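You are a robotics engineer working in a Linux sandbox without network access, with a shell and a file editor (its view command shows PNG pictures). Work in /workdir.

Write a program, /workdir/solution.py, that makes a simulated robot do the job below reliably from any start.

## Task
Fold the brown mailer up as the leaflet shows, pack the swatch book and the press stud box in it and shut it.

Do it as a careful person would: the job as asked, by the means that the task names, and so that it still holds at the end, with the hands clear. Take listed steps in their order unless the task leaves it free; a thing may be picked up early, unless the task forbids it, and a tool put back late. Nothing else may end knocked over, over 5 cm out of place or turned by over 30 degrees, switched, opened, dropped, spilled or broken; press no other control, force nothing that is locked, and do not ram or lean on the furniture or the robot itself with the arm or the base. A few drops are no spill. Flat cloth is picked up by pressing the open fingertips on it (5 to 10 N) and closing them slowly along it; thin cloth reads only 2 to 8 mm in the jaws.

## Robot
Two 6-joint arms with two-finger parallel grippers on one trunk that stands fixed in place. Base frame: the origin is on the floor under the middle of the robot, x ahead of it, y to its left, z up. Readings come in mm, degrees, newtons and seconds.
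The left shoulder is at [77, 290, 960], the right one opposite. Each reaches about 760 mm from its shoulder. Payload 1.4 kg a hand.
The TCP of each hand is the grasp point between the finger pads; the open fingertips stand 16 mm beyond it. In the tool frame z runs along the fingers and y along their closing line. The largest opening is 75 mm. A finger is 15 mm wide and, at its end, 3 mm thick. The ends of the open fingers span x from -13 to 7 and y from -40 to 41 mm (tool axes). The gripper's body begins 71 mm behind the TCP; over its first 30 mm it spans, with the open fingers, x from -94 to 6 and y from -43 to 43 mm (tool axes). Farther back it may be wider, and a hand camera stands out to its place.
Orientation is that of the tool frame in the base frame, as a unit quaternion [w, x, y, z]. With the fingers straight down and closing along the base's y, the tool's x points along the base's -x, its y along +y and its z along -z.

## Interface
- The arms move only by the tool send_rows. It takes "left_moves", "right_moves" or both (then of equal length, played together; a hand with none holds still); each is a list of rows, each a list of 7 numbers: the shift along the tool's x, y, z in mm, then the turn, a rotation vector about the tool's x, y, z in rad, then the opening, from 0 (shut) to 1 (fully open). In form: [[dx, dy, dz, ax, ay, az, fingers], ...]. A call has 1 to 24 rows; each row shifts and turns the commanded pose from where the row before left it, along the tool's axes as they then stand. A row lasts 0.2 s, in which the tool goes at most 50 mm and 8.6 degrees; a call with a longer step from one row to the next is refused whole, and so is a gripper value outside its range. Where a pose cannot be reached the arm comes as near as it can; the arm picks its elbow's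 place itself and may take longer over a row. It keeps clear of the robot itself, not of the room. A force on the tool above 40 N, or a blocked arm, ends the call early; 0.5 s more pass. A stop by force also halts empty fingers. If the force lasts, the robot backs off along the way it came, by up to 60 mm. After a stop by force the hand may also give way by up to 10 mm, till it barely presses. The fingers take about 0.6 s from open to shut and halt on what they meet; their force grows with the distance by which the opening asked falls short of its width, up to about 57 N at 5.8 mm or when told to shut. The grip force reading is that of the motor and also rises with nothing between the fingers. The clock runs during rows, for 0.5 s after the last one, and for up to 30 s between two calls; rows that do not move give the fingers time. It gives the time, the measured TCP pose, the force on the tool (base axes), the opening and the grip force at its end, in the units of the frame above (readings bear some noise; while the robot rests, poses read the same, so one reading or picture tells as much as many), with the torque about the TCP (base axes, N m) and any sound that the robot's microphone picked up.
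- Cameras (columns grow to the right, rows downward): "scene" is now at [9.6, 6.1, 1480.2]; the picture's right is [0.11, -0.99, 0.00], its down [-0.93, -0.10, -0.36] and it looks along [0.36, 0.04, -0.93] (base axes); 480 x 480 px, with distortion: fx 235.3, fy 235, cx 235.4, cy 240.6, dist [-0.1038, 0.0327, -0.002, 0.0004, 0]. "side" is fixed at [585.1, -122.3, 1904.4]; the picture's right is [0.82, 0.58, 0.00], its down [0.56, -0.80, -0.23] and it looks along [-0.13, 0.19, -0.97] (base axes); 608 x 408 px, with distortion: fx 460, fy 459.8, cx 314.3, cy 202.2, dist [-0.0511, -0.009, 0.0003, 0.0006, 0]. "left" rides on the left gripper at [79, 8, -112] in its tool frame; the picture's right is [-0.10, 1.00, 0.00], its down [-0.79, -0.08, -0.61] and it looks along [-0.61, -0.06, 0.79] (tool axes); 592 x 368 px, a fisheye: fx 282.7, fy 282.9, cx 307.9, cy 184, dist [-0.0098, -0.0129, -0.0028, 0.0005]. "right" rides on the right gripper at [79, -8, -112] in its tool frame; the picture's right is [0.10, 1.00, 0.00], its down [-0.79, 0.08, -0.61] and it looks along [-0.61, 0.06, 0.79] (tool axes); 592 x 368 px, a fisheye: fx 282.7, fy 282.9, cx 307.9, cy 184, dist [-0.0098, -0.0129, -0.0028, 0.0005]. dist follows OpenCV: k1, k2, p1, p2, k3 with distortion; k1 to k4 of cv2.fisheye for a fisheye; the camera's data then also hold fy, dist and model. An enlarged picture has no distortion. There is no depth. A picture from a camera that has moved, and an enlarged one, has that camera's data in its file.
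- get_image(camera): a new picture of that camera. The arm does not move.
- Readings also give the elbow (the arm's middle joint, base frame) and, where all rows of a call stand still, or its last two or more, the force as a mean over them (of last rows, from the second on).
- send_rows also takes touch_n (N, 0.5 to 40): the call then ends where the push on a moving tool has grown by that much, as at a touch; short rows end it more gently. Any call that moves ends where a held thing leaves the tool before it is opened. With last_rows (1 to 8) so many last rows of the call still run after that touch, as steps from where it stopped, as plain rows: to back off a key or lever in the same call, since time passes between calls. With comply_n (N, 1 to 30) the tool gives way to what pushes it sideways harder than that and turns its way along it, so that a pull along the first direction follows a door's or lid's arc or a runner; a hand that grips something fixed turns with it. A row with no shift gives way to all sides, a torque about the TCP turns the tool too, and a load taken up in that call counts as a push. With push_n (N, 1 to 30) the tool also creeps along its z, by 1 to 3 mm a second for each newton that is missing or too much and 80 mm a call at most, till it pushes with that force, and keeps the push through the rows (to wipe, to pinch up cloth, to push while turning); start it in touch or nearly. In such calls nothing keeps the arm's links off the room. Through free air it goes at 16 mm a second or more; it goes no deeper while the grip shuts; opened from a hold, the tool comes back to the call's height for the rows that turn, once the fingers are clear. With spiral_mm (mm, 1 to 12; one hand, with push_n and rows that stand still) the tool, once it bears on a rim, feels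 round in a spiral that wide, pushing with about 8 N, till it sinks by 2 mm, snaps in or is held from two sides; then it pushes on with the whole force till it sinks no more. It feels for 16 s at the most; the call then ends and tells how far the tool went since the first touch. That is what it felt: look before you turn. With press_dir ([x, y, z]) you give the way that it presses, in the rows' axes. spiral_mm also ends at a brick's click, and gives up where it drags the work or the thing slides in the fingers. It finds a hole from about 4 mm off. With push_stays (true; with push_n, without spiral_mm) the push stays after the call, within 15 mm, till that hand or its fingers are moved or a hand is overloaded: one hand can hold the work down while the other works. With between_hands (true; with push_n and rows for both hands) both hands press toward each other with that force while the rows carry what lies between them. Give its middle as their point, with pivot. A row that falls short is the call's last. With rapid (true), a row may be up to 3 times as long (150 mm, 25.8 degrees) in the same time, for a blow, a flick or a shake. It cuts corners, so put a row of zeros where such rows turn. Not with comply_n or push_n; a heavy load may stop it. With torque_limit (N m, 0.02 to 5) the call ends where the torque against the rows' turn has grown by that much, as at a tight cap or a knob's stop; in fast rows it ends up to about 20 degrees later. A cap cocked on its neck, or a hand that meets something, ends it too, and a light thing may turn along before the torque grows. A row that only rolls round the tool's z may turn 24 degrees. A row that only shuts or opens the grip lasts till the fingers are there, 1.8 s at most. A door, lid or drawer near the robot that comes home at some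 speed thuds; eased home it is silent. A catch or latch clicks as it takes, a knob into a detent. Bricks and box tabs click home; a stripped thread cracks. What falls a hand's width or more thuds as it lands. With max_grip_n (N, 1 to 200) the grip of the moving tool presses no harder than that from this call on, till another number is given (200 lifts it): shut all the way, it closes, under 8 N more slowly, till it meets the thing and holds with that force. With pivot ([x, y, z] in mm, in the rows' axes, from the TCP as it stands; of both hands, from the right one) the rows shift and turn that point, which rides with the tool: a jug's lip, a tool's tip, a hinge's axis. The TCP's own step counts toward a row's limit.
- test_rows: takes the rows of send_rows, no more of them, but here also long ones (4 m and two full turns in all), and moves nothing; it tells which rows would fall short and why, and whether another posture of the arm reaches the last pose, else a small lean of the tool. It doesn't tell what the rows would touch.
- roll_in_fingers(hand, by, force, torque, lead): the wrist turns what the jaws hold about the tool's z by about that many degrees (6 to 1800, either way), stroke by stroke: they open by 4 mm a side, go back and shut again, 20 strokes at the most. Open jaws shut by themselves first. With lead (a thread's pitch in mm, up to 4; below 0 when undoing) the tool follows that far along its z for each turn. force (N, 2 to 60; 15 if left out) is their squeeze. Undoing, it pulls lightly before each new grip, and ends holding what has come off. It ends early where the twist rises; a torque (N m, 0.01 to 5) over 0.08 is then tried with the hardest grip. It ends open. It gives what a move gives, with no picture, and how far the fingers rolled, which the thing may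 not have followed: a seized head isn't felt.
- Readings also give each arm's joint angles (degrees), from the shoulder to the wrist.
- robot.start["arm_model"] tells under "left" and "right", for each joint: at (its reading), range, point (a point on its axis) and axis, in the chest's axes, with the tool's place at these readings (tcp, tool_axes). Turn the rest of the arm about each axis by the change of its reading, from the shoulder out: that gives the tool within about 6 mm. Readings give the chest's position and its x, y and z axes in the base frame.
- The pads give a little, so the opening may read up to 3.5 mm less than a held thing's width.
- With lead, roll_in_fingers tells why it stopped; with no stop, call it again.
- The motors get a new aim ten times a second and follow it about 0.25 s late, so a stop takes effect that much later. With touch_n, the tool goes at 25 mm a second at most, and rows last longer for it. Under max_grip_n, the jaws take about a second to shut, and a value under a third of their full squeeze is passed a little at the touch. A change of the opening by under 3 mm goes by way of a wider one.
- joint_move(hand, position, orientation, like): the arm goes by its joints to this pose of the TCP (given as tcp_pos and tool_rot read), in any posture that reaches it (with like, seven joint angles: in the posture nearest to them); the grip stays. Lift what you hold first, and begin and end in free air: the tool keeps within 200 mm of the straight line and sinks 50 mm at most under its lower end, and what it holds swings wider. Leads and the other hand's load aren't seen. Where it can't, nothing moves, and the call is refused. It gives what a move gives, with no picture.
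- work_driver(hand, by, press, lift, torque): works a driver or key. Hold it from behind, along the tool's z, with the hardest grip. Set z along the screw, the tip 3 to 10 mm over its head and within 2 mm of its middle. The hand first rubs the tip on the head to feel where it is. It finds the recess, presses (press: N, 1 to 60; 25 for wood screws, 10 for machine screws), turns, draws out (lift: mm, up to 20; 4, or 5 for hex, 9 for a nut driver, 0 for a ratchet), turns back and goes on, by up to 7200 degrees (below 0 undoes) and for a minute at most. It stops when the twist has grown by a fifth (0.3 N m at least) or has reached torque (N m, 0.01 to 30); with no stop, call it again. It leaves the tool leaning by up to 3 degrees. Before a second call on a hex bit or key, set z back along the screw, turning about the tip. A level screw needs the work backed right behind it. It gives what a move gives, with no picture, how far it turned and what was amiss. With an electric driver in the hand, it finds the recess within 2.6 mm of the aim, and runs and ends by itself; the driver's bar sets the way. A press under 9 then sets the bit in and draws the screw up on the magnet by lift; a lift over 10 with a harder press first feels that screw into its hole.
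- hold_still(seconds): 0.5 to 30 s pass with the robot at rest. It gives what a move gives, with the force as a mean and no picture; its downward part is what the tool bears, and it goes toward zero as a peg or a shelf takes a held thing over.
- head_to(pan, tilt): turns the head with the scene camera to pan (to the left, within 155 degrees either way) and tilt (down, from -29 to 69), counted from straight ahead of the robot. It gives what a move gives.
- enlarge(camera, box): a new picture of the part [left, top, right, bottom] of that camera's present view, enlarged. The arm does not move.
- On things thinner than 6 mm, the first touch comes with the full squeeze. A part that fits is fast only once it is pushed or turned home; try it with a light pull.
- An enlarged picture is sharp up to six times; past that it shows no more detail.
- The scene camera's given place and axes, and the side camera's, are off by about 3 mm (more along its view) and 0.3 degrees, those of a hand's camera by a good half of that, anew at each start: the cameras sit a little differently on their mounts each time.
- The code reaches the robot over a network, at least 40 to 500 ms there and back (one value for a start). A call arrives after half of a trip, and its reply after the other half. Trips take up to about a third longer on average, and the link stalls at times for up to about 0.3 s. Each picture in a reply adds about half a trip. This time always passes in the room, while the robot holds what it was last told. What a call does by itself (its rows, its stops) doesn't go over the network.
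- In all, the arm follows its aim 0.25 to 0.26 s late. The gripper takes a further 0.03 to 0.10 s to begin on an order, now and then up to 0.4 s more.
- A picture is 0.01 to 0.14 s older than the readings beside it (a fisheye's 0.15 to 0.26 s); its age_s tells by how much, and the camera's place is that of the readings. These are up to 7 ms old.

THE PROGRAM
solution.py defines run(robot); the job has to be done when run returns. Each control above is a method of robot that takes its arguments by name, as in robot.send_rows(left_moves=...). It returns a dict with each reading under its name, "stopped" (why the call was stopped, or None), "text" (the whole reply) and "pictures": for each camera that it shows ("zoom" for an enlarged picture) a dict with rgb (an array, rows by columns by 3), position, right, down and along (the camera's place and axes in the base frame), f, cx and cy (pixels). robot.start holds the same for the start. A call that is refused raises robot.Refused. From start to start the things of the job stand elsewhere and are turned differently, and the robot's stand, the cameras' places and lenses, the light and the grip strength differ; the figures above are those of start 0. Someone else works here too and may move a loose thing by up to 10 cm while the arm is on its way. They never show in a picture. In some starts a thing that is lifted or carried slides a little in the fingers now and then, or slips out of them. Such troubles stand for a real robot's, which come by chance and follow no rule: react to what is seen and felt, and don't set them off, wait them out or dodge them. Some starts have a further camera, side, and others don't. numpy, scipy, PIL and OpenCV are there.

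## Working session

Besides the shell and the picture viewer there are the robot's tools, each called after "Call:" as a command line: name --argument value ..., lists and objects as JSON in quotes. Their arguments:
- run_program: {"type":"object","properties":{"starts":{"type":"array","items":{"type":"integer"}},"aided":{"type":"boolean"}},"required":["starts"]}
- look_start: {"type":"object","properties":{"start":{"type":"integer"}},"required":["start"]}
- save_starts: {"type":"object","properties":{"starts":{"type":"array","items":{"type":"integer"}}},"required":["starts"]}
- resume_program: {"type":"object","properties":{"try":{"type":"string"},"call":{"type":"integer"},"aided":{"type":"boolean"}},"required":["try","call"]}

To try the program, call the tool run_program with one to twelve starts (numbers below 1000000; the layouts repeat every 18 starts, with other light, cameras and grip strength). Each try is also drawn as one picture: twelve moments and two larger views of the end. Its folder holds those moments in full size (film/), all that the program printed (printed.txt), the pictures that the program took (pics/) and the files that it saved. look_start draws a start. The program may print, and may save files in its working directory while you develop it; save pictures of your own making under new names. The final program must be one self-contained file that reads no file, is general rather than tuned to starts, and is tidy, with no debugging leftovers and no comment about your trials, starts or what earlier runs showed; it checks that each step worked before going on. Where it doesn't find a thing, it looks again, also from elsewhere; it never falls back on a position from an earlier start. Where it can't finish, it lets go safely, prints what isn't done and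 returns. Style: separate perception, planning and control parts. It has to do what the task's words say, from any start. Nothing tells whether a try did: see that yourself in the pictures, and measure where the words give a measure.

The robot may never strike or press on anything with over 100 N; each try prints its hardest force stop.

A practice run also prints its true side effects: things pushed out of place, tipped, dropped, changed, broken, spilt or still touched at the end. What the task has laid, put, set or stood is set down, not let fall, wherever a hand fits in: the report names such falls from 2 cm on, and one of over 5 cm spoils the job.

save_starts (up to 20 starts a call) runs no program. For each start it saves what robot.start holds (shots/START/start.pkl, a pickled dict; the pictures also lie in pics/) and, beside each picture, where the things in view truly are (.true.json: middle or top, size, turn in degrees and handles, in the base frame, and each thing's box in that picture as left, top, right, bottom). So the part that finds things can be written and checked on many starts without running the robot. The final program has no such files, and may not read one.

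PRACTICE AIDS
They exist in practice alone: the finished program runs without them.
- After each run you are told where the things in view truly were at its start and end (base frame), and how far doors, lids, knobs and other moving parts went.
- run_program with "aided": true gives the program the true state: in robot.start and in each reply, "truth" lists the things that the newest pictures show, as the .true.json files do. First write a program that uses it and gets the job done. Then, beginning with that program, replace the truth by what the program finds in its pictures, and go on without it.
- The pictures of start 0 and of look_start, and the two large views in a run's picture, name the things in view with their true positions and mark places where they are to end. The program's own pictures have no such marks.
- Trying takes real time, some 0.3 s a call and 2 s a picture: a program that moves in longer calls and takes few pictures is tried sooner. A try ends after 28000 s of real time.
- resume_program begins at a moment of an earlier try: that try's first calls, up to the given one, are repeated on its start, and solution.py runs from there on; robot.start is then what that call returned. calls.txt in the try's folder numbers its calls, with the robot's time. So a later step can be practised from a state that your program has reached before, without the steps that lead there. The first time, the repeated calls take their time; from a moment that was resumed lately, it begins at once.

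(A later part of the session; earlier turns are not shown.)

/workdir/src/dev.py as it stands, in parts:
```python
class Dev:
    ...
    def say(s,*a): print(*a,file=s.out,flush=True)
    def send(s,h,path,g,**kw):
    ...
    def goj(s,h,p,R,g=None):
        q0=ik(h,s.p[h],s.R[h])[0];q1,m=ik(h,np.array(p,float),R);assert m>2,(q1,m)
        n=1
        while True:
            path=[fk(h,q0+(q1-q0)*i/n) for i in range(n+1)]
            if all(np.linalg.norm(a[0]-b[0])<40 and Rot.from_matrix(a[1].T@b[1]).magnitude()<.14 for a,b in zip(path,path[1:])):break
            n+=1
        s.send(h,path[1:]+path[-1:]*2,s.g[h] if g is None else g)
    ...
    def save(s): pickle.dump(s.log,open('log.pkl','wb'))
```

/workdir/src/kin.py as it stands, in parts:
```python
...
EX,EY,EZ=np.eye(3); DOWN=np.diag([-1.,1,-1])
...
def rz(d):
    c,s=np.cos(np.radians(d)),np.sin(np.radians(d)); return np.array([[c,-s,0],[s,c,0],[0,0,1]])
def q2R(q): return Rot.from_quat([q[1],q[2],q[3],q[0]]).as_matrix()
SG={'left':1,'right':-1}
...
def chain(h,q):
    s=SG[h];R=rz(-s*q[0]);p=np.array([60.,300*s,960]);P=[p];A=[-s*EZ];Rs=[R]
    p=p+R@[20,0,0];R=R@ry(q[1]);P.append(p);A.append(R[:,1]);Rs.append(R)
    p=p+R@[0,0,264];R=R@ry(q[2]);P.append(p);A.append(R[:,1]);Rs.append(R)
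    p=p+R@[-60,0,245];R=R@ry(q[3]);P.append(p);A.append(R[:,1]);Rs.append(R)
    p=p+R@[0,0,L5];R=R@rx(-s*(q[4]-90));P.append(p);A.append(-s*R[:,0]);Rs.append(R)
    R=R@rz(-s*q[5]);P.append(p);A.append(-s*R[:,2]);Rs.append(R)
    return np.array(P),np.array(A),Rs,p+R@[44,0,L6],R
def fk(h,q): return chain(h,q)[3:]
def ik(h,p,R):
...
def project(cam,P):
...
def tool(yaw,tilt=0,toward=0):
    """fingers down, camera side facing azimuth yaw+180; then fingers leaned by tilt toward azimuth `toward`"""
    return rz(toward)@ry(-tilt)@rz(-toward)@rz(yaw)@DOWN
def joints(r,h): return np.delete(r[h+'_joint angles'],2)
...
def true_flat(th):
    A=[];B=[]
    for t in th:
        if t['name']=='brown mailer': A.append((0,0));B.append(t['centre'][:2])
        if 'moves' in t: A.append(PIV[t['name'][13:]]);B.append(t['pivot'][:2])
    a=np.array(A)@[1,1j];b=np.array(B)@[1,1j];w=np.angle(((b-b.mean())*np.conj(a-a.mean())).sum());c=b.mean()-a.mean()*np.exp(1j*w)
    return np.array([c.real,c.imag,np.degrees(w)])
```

```bash
cd /workdir; cat > src/vis0.py <<'E'
HALF=[(-120.3,11.5),(-120.3,100.3),(-118.3,100.5),(-116.5,129),(-102,155.2),(-66,155.2),(-62,151.5),(-60.5,152),(-60.5,164.5),(-56.7,165),(-53.5,230.7),(-44,230.7),(-41,233.4),(-22,233.4),(-19,230.7),(19,230.7),(22,233.4),(41,233.4),(44,230.7),(53.5,230.7),(56.7,165),(60.5,164.5),(60.5,152),(62,151.5),(66,155.2),(102,155.2),(116.5,129),(118.3,100.5),(121.5,95),(124.5,103),(130,113),(142,125.5),(154,134.5),(171,144.7),(209.5,144.7),(228.5,93),(234.5,92.5),(235.5,88),(268,88),(276.5,86.3),(283.5,81.5),(288.3,74.5),(290,66),(290,0)]
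def outline(step=6):
    P=[];N=[]
    for s in(1,-1):
        H=np.array(HALF)*[1,s]
        for a,b in zip(H,H[1:]):
            L=np.linalg.norm(b-a)
            if L<8: continue
            t=(b-a)/L;n=max(1,int((L-4)/step))
            for u in 2+(np.arange(n)+.5)*(L-4)/n: P.append(np.r_[a+t*u,0]);N.append([-t[1]*s,t[0]*s,0])
    return np.array(P),np.array(N)
def moved(cam,x):
    R=Rot.from_rotvec(np.radians(x[3:])).as_matrix();c=dict(cam);c['position']=cam['position']+x[:3]
    for k in('right','down','along'):c[k]=R@cam[k]
    return c
def samp(im,uv): return cv2.remap(im,uv[...,0].astype('f'),uv[...,1].astype('f'),cv2.INTER_LINEAR)
def fit_hand(cam,B):
    P,N=outline();R=rz(B[2]);P=P@R.T+[B[0],B[1],742.8];N=N@R.T
    facing=((cam['position']-P)*N).sum(1)>0;P[facing,2]=740.5
    f=cam['rgb'].astype('f');lum=f.mean(-1);ch=(f[...,0]-f[...,2])/(lum+12);ch=cv2.GaussianBlur(ch,(0,0),.7)
    x=np.zeros(6)
    for it,rng in enumerate((30,20,12,8,5,3,3)):
        c=moved(cam,x);uv=project(c,P);T=np.cross(EZ,N);t=project(c,P+T)-uv;n=np.stack([t[:,1],-t[:,0]],1);n/=np.linalg.norm(n,axis=1)[:,None]
        n*=np.sign(((project(c,P+N)-uv)*n).sum(1))[:,None]
        s=np.arange(-rng-3,rng+3.01,.25);g=uv[:,None]+s[None,:,None]*n[:,None];a=samp(ch,g);l=samp(lum,g)
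        sc=a[:,6:-18]-a[:,18:-6];ok=(l[:,:-24]>45)&(l[:,24:]>.45*l[:,:-24])&(a[:,:-24]-a[:,24:]>.25)
        sc=np.where(ok,sc,0);k=sc.argmax(1);i=np.arange(len(k));good=(sc[i,k]>.15)&(k>0)&(k<sc.shape[1]-1)
        # subpixel: area of the linear colour mix
        col=samp(f,uv[:,None]+(s[k+12][:,None]+np.arange(-3,3.01,.5))[...,None]*n[:,None]);ci,co=col[:,:2].mean(1),col[:,-2:].mean(1)
        w=ci-co*((ci*co).sum(1)/((co*co).sum(1)+1))[:,None];mix=(col*w[:,None]).sum(2)/((ci*w).sum(1)+1e-3)[:,None]
        d=s[k+12]+np.clip((mix[:,2:-2].mean(1)-.5)*4.5,-1,1)
        J=np.stack([((project(moved(cam,x+e*.01),P)-uv)*n).sum(1)/.01 for e in np.eye(6)],1)[good];d=d[good];dx=np.zeros(6)
        W0=np.diag([1/10**2]*3+[1/4**2]*3)*(rng/3)**2*(4 if it<3 else .1)
        for j in range(8):
            r=d-J@dx;w=1/(1+(r/max(.4,rng*.7**j/2))**2)**2;dx=np.linalg.solve(J.T@(J*w[:,None])+W0,J.T@(w*d)-W0@x)
        x=x+dx
    r=d-J@dx
    return x,(np.abs(r)<.7).sum(),np.median(np.abs(r)),(good,r)
E
cat > tools/cal1.py <<'E'
exec(open('src/kin.py').read());exec(open('src/vis0.py').read())
import glob
out=[];ims=[]
for run in sorted(glob.glob('runs/004*')):
    L=pickle.load(open(run+'/log.pkl','rb'));th={}
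    for l in L:
        for t in l[-1]['truth']: th[t['name']]=t
    B=true_flat(th.values());last=None
    for l in L:
        if l[0]=='go': last=l
        if l[0]=='pic' and l[1]!='scene':
            h=l[1];cam=l[3]['pictures'][h];x,n,m,_=fit_hand(cam,B)
            p=np.array(l[2][h+'_tcp_pos']);R=q2R(l[2][h+'_tool_rot']);D=Rot.from_rotvec(np.radians(x[3:])).as_matrix()
            pt=cam['position']+x[:3]+D@(p-cam['position'])
            out.append((run,h,joints(l[2],h),p,R,pt,D@R,n,ik(h,last[2],last[3])[0]))
            if run.endswith('t0') and len(out)%2: print(h[0],joints(l[2],h),n,round(m,2),'dp',pt-p,'dr',x[3:],'tool',R.T@x[3:])
            if len(out)%40==3:
                im=cam['rgb'][...,::-1].copy();P=outline()[0]@rz(B[2]).T+[B[0],B[1],743]
                for c,col in((cam,(0,0,255)),(moved(cam,x),(0,255,0))):
                    for u,v in project(c,P): cv2.circle(im,(int(round(u)),int(round(v))),0,col)
                ims.append(im)
cv2.imwrite('pics/m.png',np.vstack([np.hstack(ims[:2]),np.hstack(ims[2:4])]))
pickle.dump(out,open('pics/cal.pkl','wb'))
E
time python3 tools/cal1.py
```

```text
l [ 12.2  25.9 112.9  25.4  49.4  20.3] 147 0.1 dp [-2.5  6.   2.4] dr [-0.4 -0.1  0.5] tool [ 0.4 -0.4 -0.3]
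l [ 40.5  36.9  78.7  47.   95.5 -46.9] 139 0.09 dp [1.3 4.8 0.8] dr [-0.8  0.2  0.3] tool [ 0.2 -0.7 -0.5]
l [ 38.4  50.5  61.7  73.9  89.9 -17.5] 147 0.07 dp [1.8 2.4 0.5] dr [-0.6 -0.2  0.4] tool [ 0.2 -0.6 -0.4]
l [38.4 50.  62.7 67.5 63.4  2.6] 121 0.06 dp [ 0.8  5.4 -0.5] dr [-0.3 -0.   0.4] tool [ 0.2 -0.3 -0.2]
l [21.3 34.9 89.4 68.  69.7 34. ] 158 0.08 dp [-0.5  3.   2.2] dr [-0.6 -0.4  0.4] tool [ 0.8 -0.3 -0.1]
l [32.1 25.5 90.9 56.9 87.9 67.1] 150 0.1 dp [-3.5  3.4  2.7] dr [-0.3  0.3  0.5] tool [ 0.1  0.3 -0.6]
l [ 47.5  36.4  79.   55.9 101.4  85.6] 147 0.1 dp [-5.4  1.7 -0.2] dr [-0.1  0.5  0.2] tool [-0.3  0.4 -0.2]
l [35.7 38.9 70.6 77.3 87.1 92.2] 141 0.11 dp [-2.6 -0.3  1.9] dr [-0.3  0.1  0.4] tool [ 0.1  0.4 -0.4]
l [ 47.8  47.4  67.3  66.  102.3  51.2] 158 0.09 dp [-1.7  4.7  0.6] dr [-0.3  0.3  0.6] tool [ 0.2  0.4 -0.6]
l [ 52.6  40.1  76.8  54.2 109.9  33.2] 170 0.14 dp [-3.8  4.6 -1. ] dr [-0.1  0.3  0.2] tool [ 0.2  0.3 -0.2]
l [ 48.8  50.4  56.   71.9 101.6  28.7] 172 0.11 dp [-0.4  5.6  0.2] dr [-0.3  0.1  0.6] tool [ 0.2  0.1 -0.6]
l [ 55.9  35.3  96.3  27.1 119.1   8.5] 143 0.08 dp [-0.7  7.9 -1.3] dr [-0.2  0.3  0.1] tool [ 0.2  0.2 -0.2]
l [ 43.4  62.1  47.6  65.3 110.9 -87.3] 138 0.1 dp [ 1.8  1.7 -0.4] dr [-0.8  0.4  0.2] tool [-0.1 -0.8 -0.3]
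r [ 22.7  23.4 107.2  47.5  70.6  13.7] 147 0.07 dp [ 3.1 -1.5 -4.2] dr [-2.6  0.6 -0.3] tool [2.4 0.8 0.7]
r [ 46.   37.6  75.6  67.1  90.7 -12.8] 137 0.11 dp [ 3.7 -2.5 -3.2] dr [-2.4 -0.5 -0.3] tool [1.7 1.8 0.2]
r [ 44.1  48.   58.2  70.6  81.3 -14.9] 124 0.1 dp [ 1.2 -1.6 -4.4] dr [-2.8 -0.4 -0. ] tool [1.8 2.2 0.2]
r [ 63.3  40.8  77.1  71.7 120.1 -36.3] 137 0.07 dp [ 4.8 -2.3 -2.7] dr [-2.1 -1.3  0.1] tool [ 1.   2.3 -0.5]
r [ 43.3  23.   96.1  63.5  98.5 -47.3] 159 0.11 dp [ 0.8 -1.8 -2.2] dr [-2.4 -0.4  0.2] tool [ 0.4  2.4 -0.3]
r [ 35.7  39.8  83.7  59.8  91.2 -68.2] 111 0.09 dp [ 0.1 -1.2 -1.5] dr [-2.5 -0.1  0.1] tool [-0.5  2.4 -0.1]
r [ 34.6  35.  101.3  23.8 107.9 -91.1] 131 0.11 dp [-0.4 -3.9 -5.5] dr [-2.3  0.5 -0.7] tool [-1.7  1.7 -0.4]
r [ 56.8  34.5  88.2  42.2 112.   45.8] 162 0.11 dp [ 7.7 -5.1 -3.9] dr [-2.6 -0.7 -0.6] tool [ 2.6 -0.4 -0.7]
r [ 45.9  33.6  90.6  43.6 101.   66.9] 174 0.14 dp [ 5.4 -4.4 -5.5] dr [-2.8 -0.3 -0.3] tool [ 2.4 -1.3 -0.5]
r [37.3 35.5 81.9 43.5 79.8 94.9] 159 0.09 dp [ 6.6 -5.2 -8.6] dr [-2.9  0.3 -0.8] tool [ 1.7 -2.4  0.4]
r [ 47.3  42.1  73.6  67.7  95.1 103.6] 160 0.09 dp [ 7.5 -7.7 -5.6] dr [-2.7 -0.5 -0.1] tool [ 1.1 -2.5  0.1]
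r [34.6 54.3 52.7 69.3 80.6 99.9] 135 0.08 dp [ 4.3 -4.8 -7.5] dr [-2.9  0.3 -0.1] tool [ 1.5 -2.5  0.3]
r [ 28.7  22.5 119.6  -1.   72.6  95.3] 121 0.09 dp [ 7.2 -3.2 -9.9] dr [-2.4  1.  -1.2] tool [ 1.8 -2.2  0.5]
real	0m4.166s
user	0m4.011s
sys	0m0.248s
```

View /workdir/pics/m.png

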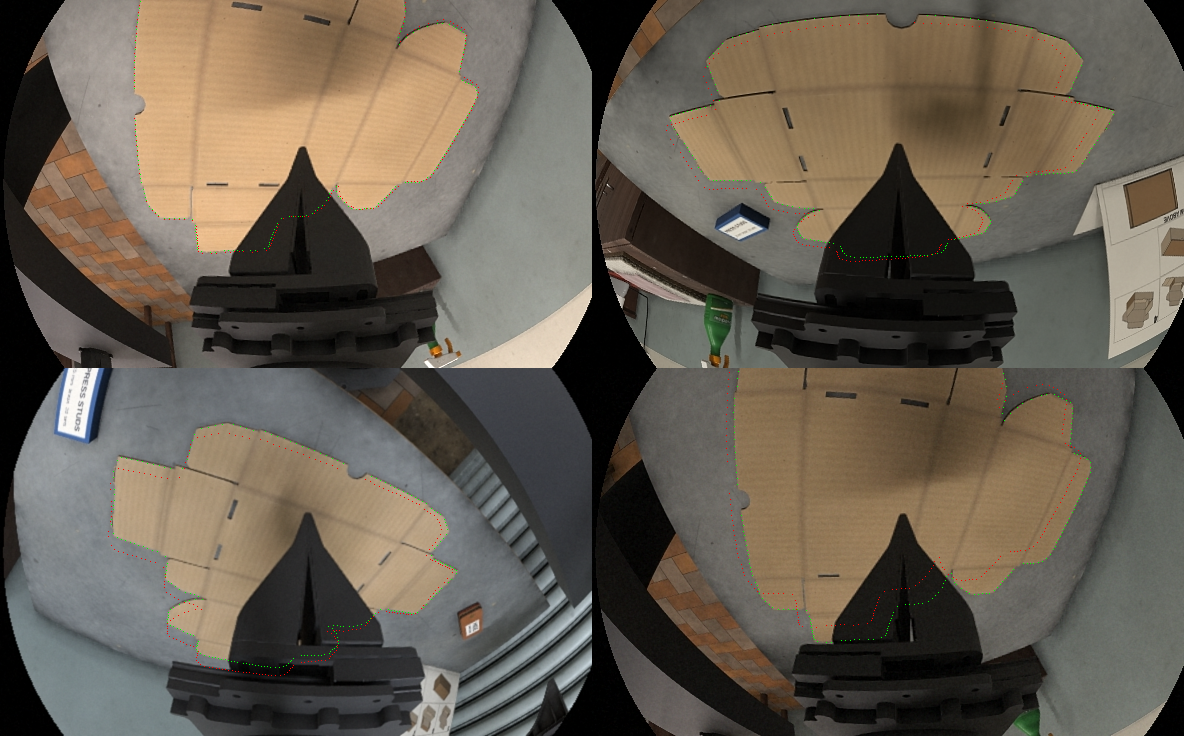

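```bash
cd /workdir; cat > tools/cal2.py <<'E'
exec(open('src/kin.py').read())
np.set_printoptions(precision=2)
D=pickle.load(open('pics/cal.pkl','rb'))
for L5 in (70,72,74,76,78):
    L6=240.3-L5;print(L5,np.std([fk(d[1],d[2])[0]-d[3] for d in D]))
L5,L6=74,166.3
def jac(h,q):
    P,A,Rs,p,R=chain(h,q);return np.vstack([np.cross(A,p-P).T*np.pi/180,A.T])
def grav(h,q):
    P,A,Rs,p,R=chain(h,q);com=[(P[1]+P[2])/2,(P[2]+P[3])/2+Rs[2]@[-25,0,0],P[3]+Rs[3]@[-55,0,60],P[4]+R@[0,0,5],p+R@[-40,0,-90]];m=[1.47,.98,.47,.4,.6]
    return np.array([sum(A[j]@np.cross((com[k-1]-P[j])/1000,[0,0,-9.81*m[k-1]]) for k in range(max(j,1),6)) for j in range(6)])
def sk(v): return np.array([[0,-v[2],v[1]],[v[2],0,-v[0]],[-v[1],v[0],0]])
def feats(d,names):
    run,h,q,p,R,pt,Rt,n,qc=d;J=jac(h,q);F=[];S=[];g=grav(h,q)
    for k in names:
        if k=='off':F.append(J);S+=[2]*6
        if k=='cam':F.append(np.block([[R,sk(R@[79,0,-112])@R*np.pi/180],[0*R,R]]));S+=[2]*3+[.2]*3
        if k=='base':F.append(np.block([[np.eye(3),-sk(p-[400,0,800])*np.pi/180],[0*R,np.eye(3)]]));S+=[10]*3+[3]*3
        if k=='bt':F.append(np.block([[np.eye(3)],[0*R]]));S+=[10]*3
        if k=='grav':F.append(J*g);S+=[.3]*3+[1]*3
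        if k=='lash':F.append(J*np.tanh(g/.05));S+=[.5]*6
        if k=='dir':F.append(J*np.tanh((qc-q)/.2));S+=[.5]*6
        if k=='gain':F.append(J*(q-[40,40,80,60,90,0])/57);S+=[1]*6
    return np.hstack(F),np.array(S)
W=np.array([1,1,1,4,4,4])/.5
for names in(['off'],['off','cam'],['base','cam'],['off','cam','bt'],['off','cam','base'],['off','cam','base','grav'],['off','cam','base','lash'],['off','cam','base','dir'],['off','cam','base','gain'],['off','cam','base','grav','lash'],['off','cam','base','grav','lash','dir']):
    res=[]
    for key in sorted({d[:2] for d in D}):
        E=[d for d in D if d[:2]==key and d[7]>90];A=np.array([feats(d,names)[0]*W[:,None] for d in E]);S=feats(E[0],names)[1]
        y=np.array([np.r_[d[5]-d[3],np.degrees(Rot.from_matrix(d[6]@d[4].T).as_rotvec())]*W for d in E])
        def sol(i): a=np.vstack(A[i]);return np.linalg.solve(a.T@a+np.diag(1/S**2),a.T@y[i].ravel())
        I=np.arange(len(E));res+=[(y[i]-A[i]@sol(I!=i))/W for i in I]
        if len(names)==6: print(key,len(E),'\n',sol(I)[:18],'\n',sol(I)[18:])
    print(names,np.std(res,0),np.median(np.abs(res),0)*1.48)
E
python3 tools/cal2.py
```

```text
70 0.744724727827442
72 0.4325093709348826
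74 0.24437706076867724
76 0.4154302539392162
78 0.7250177929683438
['off'] [1.92 2.01 1.47 0.34 0.31 0.22] [1.79 2.01 1.54 0.3  0.28 0.23]
['off', 'cam'] [1.5  1.69 1.22 0.3  0.29 0.21] [1.58 1.4  1.27 0.25 0.27 0.21]
['base', 'cam'] [1.55 1.76 2.55 0.42 0.39 0.31] [1.55 1.71 2.43 0.37 0.36 0.27]
['off', 'cam', 'bt'] [0.96 1.09 1.01 0.19 0.18 0.18] [1.04 1.38 0.98 0.18 0.17 0.18]
['off', 'cam', 'base'] [0.84 0.95 0.5  0.15 0.17 0.15] [0.96 1.15 0.49 0.15 0.17 0.19]
['off', 'cam', 'base', 'grav'] [0.76 0.81 0.44 0.11 0.09 0.14] [0.93 1.04 0.47 0.11 0.09 0.19]
['off', 'cam', 'base', 'lash'] [0.94 0.95 0.51 0.14 0.18 0.15] [0.93 1.12 0.47 0.15 0.14 0.19]
['off', 'cam', 'base', 'dir'] [0.75 0.82 0.45 0.15 0.16 0.1 ] [0.66 0.78 0.39 0.15 0.16 0.09]
['off', 'cam', 'base', 'gain'] [0.78 0.84 0.52 0.12 0.12 0.15] [0.96 1.03 0.5  0.11 0.1  0.18]
['off', 'cam', 'base', 'grav', 'lash'] [0.79 0.83 0.43 0.11 0.11 0.15] [0.91 1.08 0.49 0.1  0.09 0.19]
('runs/004_start0', 'left') 26 
 [-0.47  0.3   0.35 -1.01 -1.19  0.19  1.81  2.57 -2.48 -0.23 -0.14 -0.06  2.84 -0.18  8.25 -0.18 -1.18 -0.2 ] 
 [ 0.    0.05  0.09  0.53  0.96 -0.    0.    0.02  0.02  0.08  0.05  0.   -0.14 -0.02 -0.02 -0.03 -0.03 -0.02]
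('runs/004_start0', 'right') 26 
 [-0.24 -0.22  0.62  1.43  1.53  0.47 -2.49  1.84  2.72  0.02 -0.09 -0.03  6.71  5.87  2.16  0.03 -0.95  0.56] 
 [ 0.    0.06 -0.07  0.68  0.72  0.    0.   -0.01  0.04  0.09  0.09 -0.   -0.17 -0.04  0.    0.04 -0.04 -0.01]
('runs/004_start13', 'left') 26 
 [ 0.83  0.56 -1.19 -2.61  0.98 -3.66  0.36  0.92 -1.12  0.17  0.03  0.02 -5.19  0.49  5.26  0.15 -0.83  0.88] 
 [ 0.    0.04  0.16  0.42  0.36 -0.01  0.    0.03 -0.07  0.12  0.06 -0.04 -0.16 -0.02  0.05  0.05 -0.02 -0.06]
('runs/004_start13', 'right') 26 
 [ 0.62  0.28  0.18 -1.77  2.21 -0.21 -0.1   0.48  0.29 -0.19 -0.29 -0.02 -0.64  2.81  5.98  0.07 -1.07 -0.08] 
 [ 0.    0.04  0.06  0.5   0.22  0.02  0.    0.02  0.01  0.09  0.07  0.08 -0.09 -0.03 -0.04 -0.06 -0.04 -0.09]
('runs/004_start3', 'left') 26 
 [-0.87  0.46 -0.2   2.55 -0.25 -3.16  1.46 -1.17 -1.93  0.03 -0.1   0.06 10.52 -5.97  3.51  0.12 -0.72 -0.69] 
 [ 0.    0.03  0.1   0.71  0.58  0.01  0.    0.03 -0.01  0.01  0.08  0.07 -0.15 -0.06 -0.02  0.01 -0.   -0.02]
('runs/004_start3', 'right') 26 
 [-0.5   0.01  0.57  1.33  0.12 -1.86  0.88  0.64 -0.27 -0.13  0.11 -0.03  9.13  4.84  4.93  0.03 -1.14  0.65] 
 [ 0.    0.06  0.02  0.77  0.61  0.01  0.    0.    0.04  0.03  0.09  0.05 -0.09 -0.04  0.01 -0.    0.04 -0.05]
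['off', 'cam', 'base', 'grav', 'lash', 'dir'] [0.68 0.67 0.35 0.11 0.11 0.09] [0.61 0.73 0.32 0.11 0.08 0.09]
```

```bash
cd /workdir
cat src/kin.py src/dev.py - > solution.py <<'E'
def run(robot):
    np.set_printoptions(precision=2)
    d=Dev(robot);B=true_flat(robot.start['truth'])
    for h in SG: d.goj(h,[260,380*SG[h],960],tool(0),0)
    for h in SG:
        s=SG[h];p0=np.array([B[0],B[1]+30*s,830]);R=tool(-30*s)
        d.goj(h,p0+[0,0,20],R)
        d.r=robot.joint_move(hand=h,position=p0.tolist(),orientation=np.roll(Rot.from_matrix(R).as_quat(),1).tolist());d.p[h]=p0
        q=ik(h,p0,R)[0]
        for step,n in((.1,24),(.3,12),(1,5),(2,3)):
            for sg in(np.ones(6),-np.ones(6),np.array([-1,-1,1,-1,1,1]),-np.array([-1,-1,1,-1,1,1])):
                d.say('step',step,-sg)
                d.send(h,[fk(h,q-sg*step*(i+1)) for i in range(n)],0);q=q-sg*step*n
        d.send(h,[fk(h,q)]*15,0)
        d.say('stair')
        for sg in(-1,1):
            for i in range(9): q=q+sg*.3*np.array([1,1,-1,1,-1,-1]);d.send(h,[fk(h,q)],0)
        d.say('press')
        d.goj(h,[p0[0],p0[1],780],R)
        for z in (765,755,745,735,725,715,715,725,735,745,755,765,780,800):
            a=d.p[h];b=np.array([p0[0],p0[1],z]);d.send(h,[(a+(b-a)*(i+1)/3,R) for i in range(3)]+[(b,R)]*3,0);d.say('   ',d.r[h+'_mean force'] if h+'_mean force' in d.r else '',d.r[h+'_moment'])
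        d.goj(h,[260,380*s,960],tool(0),0)
    d.save()
E
```

```text
(no output)
```

Call:
run_program --starts '[13]' --aided true

```text
start 13: the program ran to its end; ended at 210 s after 108 calls; force stops 0; side effects: none; picture: runs/005_start13/film.png
truly, at the start (base frame, mm): brown mailer middle [373.0, 2.0, 741.0], turned -81.0 degrees; swatch book middle [355.0, 390.0, 748.0], turned 65.0 degrees; brown mailer inside top [377.0, 2.0, 743.0], turned -81.0 degrees; press stud box middle [308.0, -296.0, 749.0], turned 6.0 degrees; brown mailer left wall top middle [347.0, 168.0, 741.0], turned to 0.0 degrees (shut 90.0, open 0.0); brown mailer left inner wall middle [342.0, 200.0, 741.0], turned to 0.0 degrees (shut 90.0, open 0.0); brown mailer left outer wall middle [353.0, 134.0, 741.0], turned to -0.0 degrees (shut 90.0, open 0.0); brown mailer left back ear middle [441.0, 140.0, 741.0], turned to 0.0 degrees (shut 90.0, open 0.0); brown mailer left front ear middle [267.0, 113.0, 741.0], turned to -0.0 degrees (shut 90.0, open 0.0); brown mailer right front ear middle [305.0, -136.0, 741.0], turned to -0.0 degrees (shut 90.0, open 0.0); brown mailer right outer wall middle [394.0, -131.0, 741.0], turned to -0.0 degrees (shut 90.0, open 0.0); brown mailer right wall top middle [399.0, -164.0, 741.0], turned to 0.0 degrees (shut 90.0, open 0.0); brown mailer front wall middle [285.0, -12.0, 741.0], turned to 0.0 degrees (shut 90.0, open 0.0); brown mailer left lid wing middle [532.0, 142.0, 741.0], turned to 0.0 degrees (shut 90.0, open 0.0); brown mailer right inner wall middle [404.0, -197.0, 741.0], turned to 0.0 degrees (shut 90.0, open 0.0); brown mailer back wall middle [462.0, 15.0, 741.0], turned to -0.0 degrees (shut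 90.0, open 0.0)
truly, at the end (base frame, mm): brown mailer middle [373.0, 2.0, 741.0], turned -81.0 degrees; swatch book middle [355.0, 390.0, 748.0], turned 65.0 degrees; brown mailer inside top [377.0, 2.0, 743.0], turned -81.0 degrees; press stud box middle [308.0, -296.0, 749.0], turned 6.0 degrees; brown mailer left inner wall middle [342.0, 200.0, 742.0], turned to -0.0 degrees (shut 90.0, open 0.0); brown mailer right inner wall middle [404.0, -197.0, 742.0], turned to -0.0 degrees (shut 90.0, open 0.0); brown mailer left wall top middle [347.0, 168.0, 742.0], turned to -0.0 degrees (shut 90.0, open 0.0); brown mailer right front ear middle [305.0, -137.0, 742.0], turned to 0.0 degrees (shut 90.0, open 0.0); brown mailer right wall top middle [399.0, -164.0, 742.0], turned to -0.0 degrees (shut 90.0, open 0.0); brown mailer left outer wall middle [353.0, 134.0, 742.0], turned to 0.0 degrees (shut 90.0, open 0.0); brown mailer left front ear middle [267.0, 113.0, 742.0], turned to 0.0 degrees (shut 90.0, open 0.0); brown mailer right outer wall middle [394.0, -131.0, 742.0], turned to 0.0 degrees (shut 90.0, open 0.0); brown mailer left back ear middle [441.0, 140.0, 742.0], turned to 0.0 degrees (shut 90.0, open 0.0); mailer leaflet middle [621.0, 462.0, 873.0], turned -94.0 degrees; brown mailer right back ear middle [480.0, -109.0, 742.0], turned to 0.0 degrees (shut 90.0, open 0.0); brown mailer left lid wing middle [532.0, 142.0, 742.0], turned to 0.0 degrees (shut 90.0, open 0.0)
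truly, parts that move: brown mailer left wall top turns from 90 (shut) to 0 (open) degrees: 0 at the start, 0 to 0 on the way, -0 at the end; brown mailer left inner wall turns from 90 (shut) to 0 (open) degrees: 0 at the start, 0 to 0 on the way, -0 at the end; brown mailer left outer wall turns from 90 (shut) to 0 (open) degrees: -0 at the start, -0 to -0 on the way, 0 at the end; brown mailer left back ear turns from 90 (shut) to 0 (open) degrees: 0 at the start, 0 to 0 on the way, 0 at the end; brown mailer left front ear turns from 90 (shut) to 0 (open) degrees: -0 at the start, -0 to -0 on the way, 0 at the end; brown mailer right front ear turns from 90 (shut) to 0 (open) degrees: -0 at the start, -0 to -0 on the way, 0 at the end; brown mailer right outer wall turns from 90 (shut) to 0 (open) degrees: -0 at the start, -0 to -0 on the way, 0 at the end; brown mailer right wall top turns from 90 (shut) to 0 (open) degrees: 0 at the start, 0 to 0 on the way, -0 at the end
```

```bash
cd /workdir; R=$(ls -d runs/*|tail -1); python3 - <<E
import re
L=open('$R/out.txt').read().replace('\n   ',' M').split('\n');m=0;pre=''
for l in L:
    l=re.sub(' +',' ',l)
    if l.startswith('step'): m=0;pre=l.replace('.]',']').replace('. ',' ');continue
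    if l=='press':m=1
    if 'dq' in l and not m: l=pre+l[l.index(' dq'):l.index(' F')];pre=''
    elif 'dq' in l: l=re.sub(r' F \[.*?\]','',l)[l.index(']')-5:]
    print(l)
E
```

```text
 dq [ 0.35 0.12 -0.39 -0.14 0.8 0.35]
 dq [-0.15 0.62 -0.09 -0.14 0.6 0.15]
 dq [ 0.04 -0.26 0.16 0.1 -0.2 -0.26]
step 0.1 [-1 -1 -1 -1 -1 -1] dq [ 0.44 1.18 -0.08 0.6 0.5 0.64]
step 0.1 [1 1 1 1 1 1] dq [-0.16 -0.52 -0.38 0.1 -0.2 -0.16]
step 0.1 [ 1 1 -1 1 -1 -1] dq [-0.26 -0.82 0.82 -0.4 0.4 0.14]
step 0.1 [-1 -1 1 -1 1 1] dq [ 0.24 1.08 -0.28 0.2 -0.5 -0.26]
step 0.3 [-1 -1 -1 -1 -1 -1] dq [0.14 0.88 0.22 0.3 0.2 0.24]
step 0.3 [1 1 1 1 1 1] dq [-0.36 -0.82 -0.28 0. -0.5 -0.66]
step 0.3 [ 1 1 -1 1 -1 -1] dq [-0.16 -0.52 0.12 0. 0.2 0.14]
step 0.3 [-1 -1 1 -1 1 1] dq [ 0.14 1.18 -0.78 0.6 -0.4 -0.36]
step 1 [-1 -1 -1 -1 -1 -1] dq [0.14 0.78 0.02 0.9 0.4 0.14]
step 1 [1 1 1 1 1 1] dq [-0.26 -0.32 -0.28 -0.1 -0.2 -0.56]
step 1 [ 1 1 -1 1 -1 -1] dq [-0.16 -0.72 0.62 -0.3 0.4 0.34]
step 1 [-1 -1 1 -1 1 1] dq [ 0.14 0.98 -0.48 0.5 -0.3 -0.46]
step 2 [-1 -1 -1 -1 -1 -1] dq [0.34 0.88 0.42 0.1 0.4 0.44]
step 2 [1 1 1 1 1 1] dq [-0.16 -0.42 -0.38 -0.5 -0.5 -0.16]
step 2 [ 1 1 -1 1 -1 -1] dq [-0.26 -0.62 0.22 -0.3 0.2 0.44]
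step 2 [-1 -1 1 -1 1 1] dq [-0.06 0.88 -0.48 0.3 -0.4 -0.66]
 dq [-0.16 0.88 -0.48 0.3 -0.4 -0.66]
stair
 dq [ 0.04 1.18 -0.78 0.6 -0.2 -0.56]
 dq [-0.06 1.08 -0.68 0.5 -0.5 -0.56]
 dq [ 0.04 0.98 -0.38 0.2 -0.4 -0.56]
 dq [ 0.04 1.28 -0.68 0.5 -0.7 -0.56]
 dq [ 0.04 1.08 -0.68 0.4 -0.6 -0.56]
 dq [ 0.04 0.68 -0.28 0.1 -0.5 -0.46]
 dq [ 0.04 0.78 -0.38 0.2 -0.3 -0.46]
 dq [ 0.14 0.78 -0.18 0.2 -0.4 -0.46]
 dq [ 0.14 0.88 -0.38 0.3 -0.6 -0.46]
 dq [-0.06 0.58 -0.08 0.2 -0.3 -0.06]
 dq [-0.16 0.28 0.32 -0.2 -0.1 0.14]
 dq [-0.16 -0.02 0.32 0.1 0.3 0.24]
 dq [-0.16 -0.32 0.62 -0.3 0.3 0.24]
 dq [-0.16 -0.32 0.22 0. 0.6 0.34]
 dq [-0.36 -0.62 0.52 -0.3 0.1 0.24]
 dq [-0.16 -0.72 0.42 -0.2 0.3 0.24]
 dq [-0.26 -0.72 0.42 -0.3 0.2 0.14]
 dq [-0.26 -0.52 0.12 0.2 0.4 0.24]
press
780. ] err [ 3.68 -0.29 5.4 ] dq [-0.16 -0.41 -0.68 0.59 0.4 0.24]
765. ] err [ 3.78 -0.49 7.2 ] dq [-0.16 -0.59 -0.84 0.83 0.4 0.24] M [-0.05, -0.15, 0.46] [-0.01, -0.02, 0.0]
755. ] err [ 3.68 -0.49 6.2 ] dq [-0.16 -0.51 -0.72 0.73 0.4 0.24] M [1.09, -0.77, 2.45] [0.03, -0.03, 0.05]
745. ] err [ 3.68 -0.49 15.7 ] dq [-0.16 -1.58 -1.01 2.19 0.4 0.24] M [0.08, 0.7, 6.34] [0.04, 0.0, 0.0]
735. ] err [ 3.38 -0.69 25.2 ] dq [-0.16 -2.8 -1.2 3.5 0.4 0.24] M [-0.94, 0.84, 9.78] [0.03, 0.04, -0.01]
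725. ] err [ 3.28 -0.79 34.7 ] dq [-0.06 -3.96 -1.3 4.86 0.4 0.24] M [-1.62, 1.82, 13.58] [0.01, -0.01, 0.01]
715. ] err [ 3.28 -0.49 44.4 ] dq [-0.06 -5.28 -1.3 6.08 0.4 0.24] M [-2.23, 1.99, 17.76] [0.07, 0.03, 0.03]
715. ] err [ 3.28 -0.49 44.4 ] dq [-0.06 -5.28 -1.3 6.18 0.4 0.14] M [-2.19, 1.96, 17.58] [0.02, 0.04, 0.06]
725. ] err [ 3.38 -0.49 34.8 ] dq [-0.06 -3.96 -1.3 4.86 0.4 0.14] M [-1.25, 1.67, 14.19] [0.01, 0.03, 0.03]
735. ] err [ 3.58 -0.79 25.2 ] dq [-0.06 -2.7 -1.3 3.6 0.4 0.14] M [-0.79, 0.88, 9.94] [0.06, 0.05, 0.0]
745. ] err [ 3.68 -0.79 15.6 ] dq [-0.06 -1.58 -1.01 2.19 0.4 0.14] M [0.89, -0.36, 6.94] [0.0, 0.03, 0.01]
755. ] err [ 3.68 -0.59 6. ] dq [-0.16 -0.51 -0.72 0.83 0.4 0.14] M [1.25, -1.05, 3.36] [-0.01, -0.01, -0.02]
765. ] err [ 3.48 -0.49 -3.5 ] dq [-0.06 0.61 -0.44 -0.57 0.4 0.14] M [1.42, -0.7, 0.61] [0.0, -0.02, 0.02]
780. ] err [-1.32 3.81 -7.8 ] dq [-0.16 0.99 0.32 -0.41 0.4 0.04] M [0.33, -0.01, -0.38] [-0.03, -0.01, -0.01]
800. ] err [-1.12 3.51 -8.9 ] dq [-0.16 1.09 0.29 -0.38 0.4 0.04] M [-0.31, 0.34, -0.38] [0.02, -0.02, -0.02]
 960.] err [1.8 2. 0.6] dq [-0.25 0.02 -0.29 -0.14 0.1 -0.15]
850. ] err [-1.32 -0.99 3.9 ] dq [-0.02 -0.48 -0.04 0.62 -0.2 -0.32]
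step 0.1 [-1 -1 -1 -1 -1 -1] dq [ 0.08 0.89 -0.32 0.33 0.3 0.18]
step 0.1 [1 1 1 1 1 1] dq [-0.12 -0.61 -0.02 -0.27 -0.4 -0.42]
step 0.1 [ 1 1 -1 1 -1 -1] dq [-0.12 -0.51 0.08 -0.27 0.2 0.18]
step 0.1 [-1 -1 1 -1 1 1] dq [ 0.18 1.19 -0.52 0.43 -0.4 -0.32]
step 0.3 [-1 -1 -1 -1 -1 -1] dq [ 0.28 0.89 -0.12 0.43 0.5 0.58]
step 0.3 [1 1 1 1 1 1] dq [-0.32 -0.61 -0.02 -0.17 -0.4 -0.32]
step 0.3 [ 1 1 -1 1 -1 -1] dq [-0.22 -0.51 0.18 0.13 0.2 0.48]
step 0.3 [-1 -1 1 -1 1 1] dq [ 0.18 0.99 -0.42 0.33 -0.3 -0.42]
step 1 [-1 -1 -1 -1 -1 -1] dq [0.28 0.79 0.68 0.03 0.6 0.68]
step 1 [1 1 1 1 1 1] dq [-0.22 -0.81 -0.32 -0.17 -0.3 -0.42]
step 1 [ 1 1 -1 1 -1 -1] dq [-0.32 -0.81 0.78 -0.37 0.1 0.28]
step 1 [-1 -1 1 -1 1 1] dq [ 0.28 1.09 -0.52 0.53 -0.3 -0.22]
step 2 [-1 -1 -1 -1 -1 -1] dq [-0.02 0.99 -0.12 0.43 0.2 0.38]
step 2 [1 1 1 1 1 1] dq [-0.12 -0.61 -0.52 0.03 -0.3 -0.42]
step 2 [ 1 1 -1 1 -1 -1] dq [-0.22 -1.01 0.98 -0.57 0.2 0.38]
step 2 [-1 -1 1 -1 1 1] dq [ 0.18 0.29 0.68 -0.47 -0.4 -0.32]
 dq [ 0.08 0.29 0.78 -0.47 -0.4 -0.32]
stair
 dq [ 0.18 0.59 0.38 -0.17 -0.5 -0.42]
 dq [ 0.18 0.89 0.08 0.13 -0.5 -0.32]
 dq [ 0.08 0.99 -0.22 0.23 -0.4 -0.42]
 dq [ 0.18 0.89 -0.12 0.13 -0.3 -0.32]
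 dq [ 0.28 0.99 -0.22 0.03 -0.2 -0.22]
 dq [ 0.18 1.29 -0.52 0.33 -0.4 -0.32]
 dq [ 0.18 0.89 -0.32 0.23 -0.3 -0.42]
 dq [ 0.08 1.19 -0.52 0.43 -0.4 -0.22]
 dq [ 0.08 1.09 -0.42 0.23 -0.3 -0.32]
 dq [-0.12 0.79 -0.12 0.03 -0.1 -0.02]
 dq [-0.22 0.49 0.18 -0.07 -0.1 0.18]
 dq [-0.32 0.19 0.58 -0.47 0.2 0.28]
 dq [-0.32 -0.11 0.48 -0.37 0.3 0.28]
 dq [-0.32 -0.41 0.48 -0.37 0.2 0.28]
 dq [-0.12 -0.61 0.48 -0.47 0.5 0.48]
 dq [-0.22 -0.51 0.18 -0.17 0.3 0.48]
 dq [-0.22 -0.21 -0.22 0.13 0.5 0.48]
 dq [-0.32 -0.41 0.18 -0.07 0.2 0.38]
press
780. ] err [4.38 1.61 4.9 ] dq [-0.22 -0.15 -1.05 0.51 0.2 0.48]
765. ] err [3.58 1.61 5.5 ] dq [-0.12 -0.41 -0.82 0.54 0.2 0.48] M [0.19, 0.19, 0.44] [-0.02, 0.03, -0.03]
755. ] err [4.28 1.71 6.4 ] dq [-0.22 -0.42 -1.01 0.83 0.2 0.48] M [-0.08, -0.39, 0.37] [-0.02, 0.03, 0.0]
745. ] err [ 4.28 2.01 14.4 ] dq [-0.12 -1.28 -1.3 1.99 0.2 0.38] M [-0.18, -0.73, 5.63] [-0.04, 0.04, -0.05]
735. ] err [ 4.18 2.01 24. ] dq [-0.12 -2.49 -1.4 3.29 0.2 0.38] M [0.3, -0.37, 9.31] [-0.04, 0.01, -0.03]
725. ] err [ 4.28 1.61 33.5 ] dq [-0.12 -3.65 -1.5 4.65 0.2 0.38] M [-0.73, -0.86, 12.64] [-0.05, 0.03, -0.03]
715. ] err [ 4.08 1.91 43. ] dq [-0.12 -4.86 -1.6 5.96 0.2 0.28] M [-1.52, -1.38, 16.66] [-0.03, 0.03, -0.03]
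715. ] err [ 4.08 1.91 43. ] dq [-0.12 -4.86 -1.6 5.96 0.2 0.28] M [-1.59, -1.54, 16.89] [-0.06, 0.06, -0.04]
725. ] err [ 4.48 1.41 33.4 ] dq [-0.22 -3.65 -1.6 4.65 0.2 0.18] M [-0.9, -0.61, 14.07] [-0.06, -0.01, 0.02]
735. ] err [ 4.18 1.81 24. ] dq [-0.12 -2.49 -1.4 3.29 0.2 0.18] M [0.01, -0.01, 10.34] [-0.04, 0.02, 0.0]
745. ] err [ 4.28 1.61 14.5 ] dq [-0.12 -1.38 -1.2 1.89 0.2 0.18] M [0.45, 0.09, 6.59] [-0.04, -0.01, 0.02]
755. ] err [4.58 1.31 5. ] dq [-0.22 -0.32 -0.81 0.43 0.2 0.18] M [1.22, 1.15, 2.92] [-0.05, 0.04, -0.03]
765. ] err [ 2.28 -0.49 -4. ] dq [-0.22 0.59 -0.22 -0.46 0.2 0.18] M [1.05, 0.65, -0.43] [-0.03, 0.0, 0.01]
780. ] err [-1.72 -3.79 -7.1 ] dq [-0.22 0.75 0.45 -0.39 0.2 0.18] M [-0.15, -0.14, -0.62] [-0.02, -0.02, -0.01]
800. ] err [-1.92 -3.89 -7.6 ] dq [-0.12 0.93 0.42 -0.25 0.2 0.08] M [0.12, -0.27, -0.75] [0.03, -0.04, -0.03]
 960.] err [ 3.1 -0.8 1.6] dq [ 0.25 0.32 -0.69 -0.04 0.3 0.35]
```

```bash
cd /workdir
cat > tools/tip1.py <<'E'
exec(open('src/kin.py').read());exec(open('src/vis0.py').read())
import glob
np.set_printoptions(precision=2)
def apex(cam,uv):
    lum=cam['rgb'].astype('f').mean(-1);u0,v0=np.round(uv).astype(int)-[22,18];W=cv2.resize(lum[v0:v0+36,u0:u0+44],None,fx=4,fy=4,interpolation=cv2.INTER_CUBIC)
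    dark=np.percentile(W[-24:],8);bright=np.median(W[:60])
    if bright<2*dark or np.percentile(W[:20],3)<.7*bright: return None
    n,lab=cv2.connectedComponents((W<(dark+bright)/2).astype('uint8'));k=np.bincount(lab[-1],minlength=2)[1:].argmax()+1
    v,u=np.nonzero(lab==k);top=v<v.min()+12
    return np.array([u0+(u[top].mean()+.5)/4-.5,v0+v.min()/4-.5])
def off(r,h,cam):
    p=np.array(r[h+'_tcp_pos']);R=q2R(r[h+'_tool_rot']);w=r[h+'_width'];o=[]
    for y in ([0] if w<1 else [-w/2-1.2,w/2+1.2]):
        uv=project(cam,p+R@[5.5,y,15]);a=apex(cam,uv);o+=list(a-uv if a is not None else [np.nan]*2)
    return o
for h in SG:
    O=[]
    for s in range(18):
        d=pickle.load(open(f'shots/{s}/start.pkl','rb'));O.append(off(d,h,d['pictures'][h]))
    O=np.array(O);print(h,np.nanmean(O,0),np.nanstd(O,0),(~np.isnan(O)).sum(0),np.nanmean(O[:,2]-O[:,0]),np.nanstd(O[:,2]-O[:,0]))
for run in sorted(glob.glob('runs/004*')):
    L=pickle.load(open(run+'/log.pkl','rb'))
    for h in SG:
        P=[l for l in L if l[0]=='pic' and l[1]==h]
        O=np.array([off(l[2],h,l[3]['pictures'][h]) for l in P]);M=np.mean([q2R(l[2][h+'_tool_rot']).T@np.array([l[3]['pictures'][h]['position']-l[2][h+'_tcp_pos']]+[l[3]['pictures'][h][k]*100 for k in('right','along')]).T for l in P],0)
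        print(run,h,np.nanmean(O,0),np.nanstd(O,0),M.T.ravel())
print(P[0][3].keys())
E
python3 tools/tip1.py
```

```text
left [-0.73 -1.99  2.39 -2.24] [2.5  2.41 2.16 3.15] [17 17  6  6] 1.6303560620315096 2.6371764973922014
right [-1.86 -2.32  0.73 -2.35] [2.88 2.22 1.94 2.14] [ 9  9 16 16] 2.501286913997701 2.1019973561226806
runs/004_start0 left [-4.45 -1.16] [0.73 0.53] [  79.16    7.74 -111.9    -9.79   99.52   -0.07  -60.9    -5.93   79.1 ]
runs/004_start0 right [-3.17 -3.31] [0.42 0.67] [  78.93   -7.89 -112.57    9.71   99.53   -0.09  -60.94    6.02   79.06]
runs/004_start13 left [ 0.54 -2.07] [1.55 0.64] [  79.1     7.79 -111.86   -9.9    99.51    0.08  -60.85   -6.11   79.12]
runs/004_start13 right [-1.85 -2.64] [0.83 0.61] [  79.13   -7.88 -112.68    9.58   99.54   -0.06  -60.86    5.91   79.13]
runs/004_start3 left [ 3.9  -2.25] [0.82 0.54] [  79.05    7.86 -111.75   -9.84   99.51   -0.07  -60.89   -5.97   79.1 ]
runs/004_start3 right [-1.83 -0.14] [0.64 0.33] [  79.09   -7.69 -112.74    9.66   99.53   -0.02  -60.92    5.93   79.08]
dict_keys(['stopped', 'text', 'taken', 'truth', 'pictures'])
```

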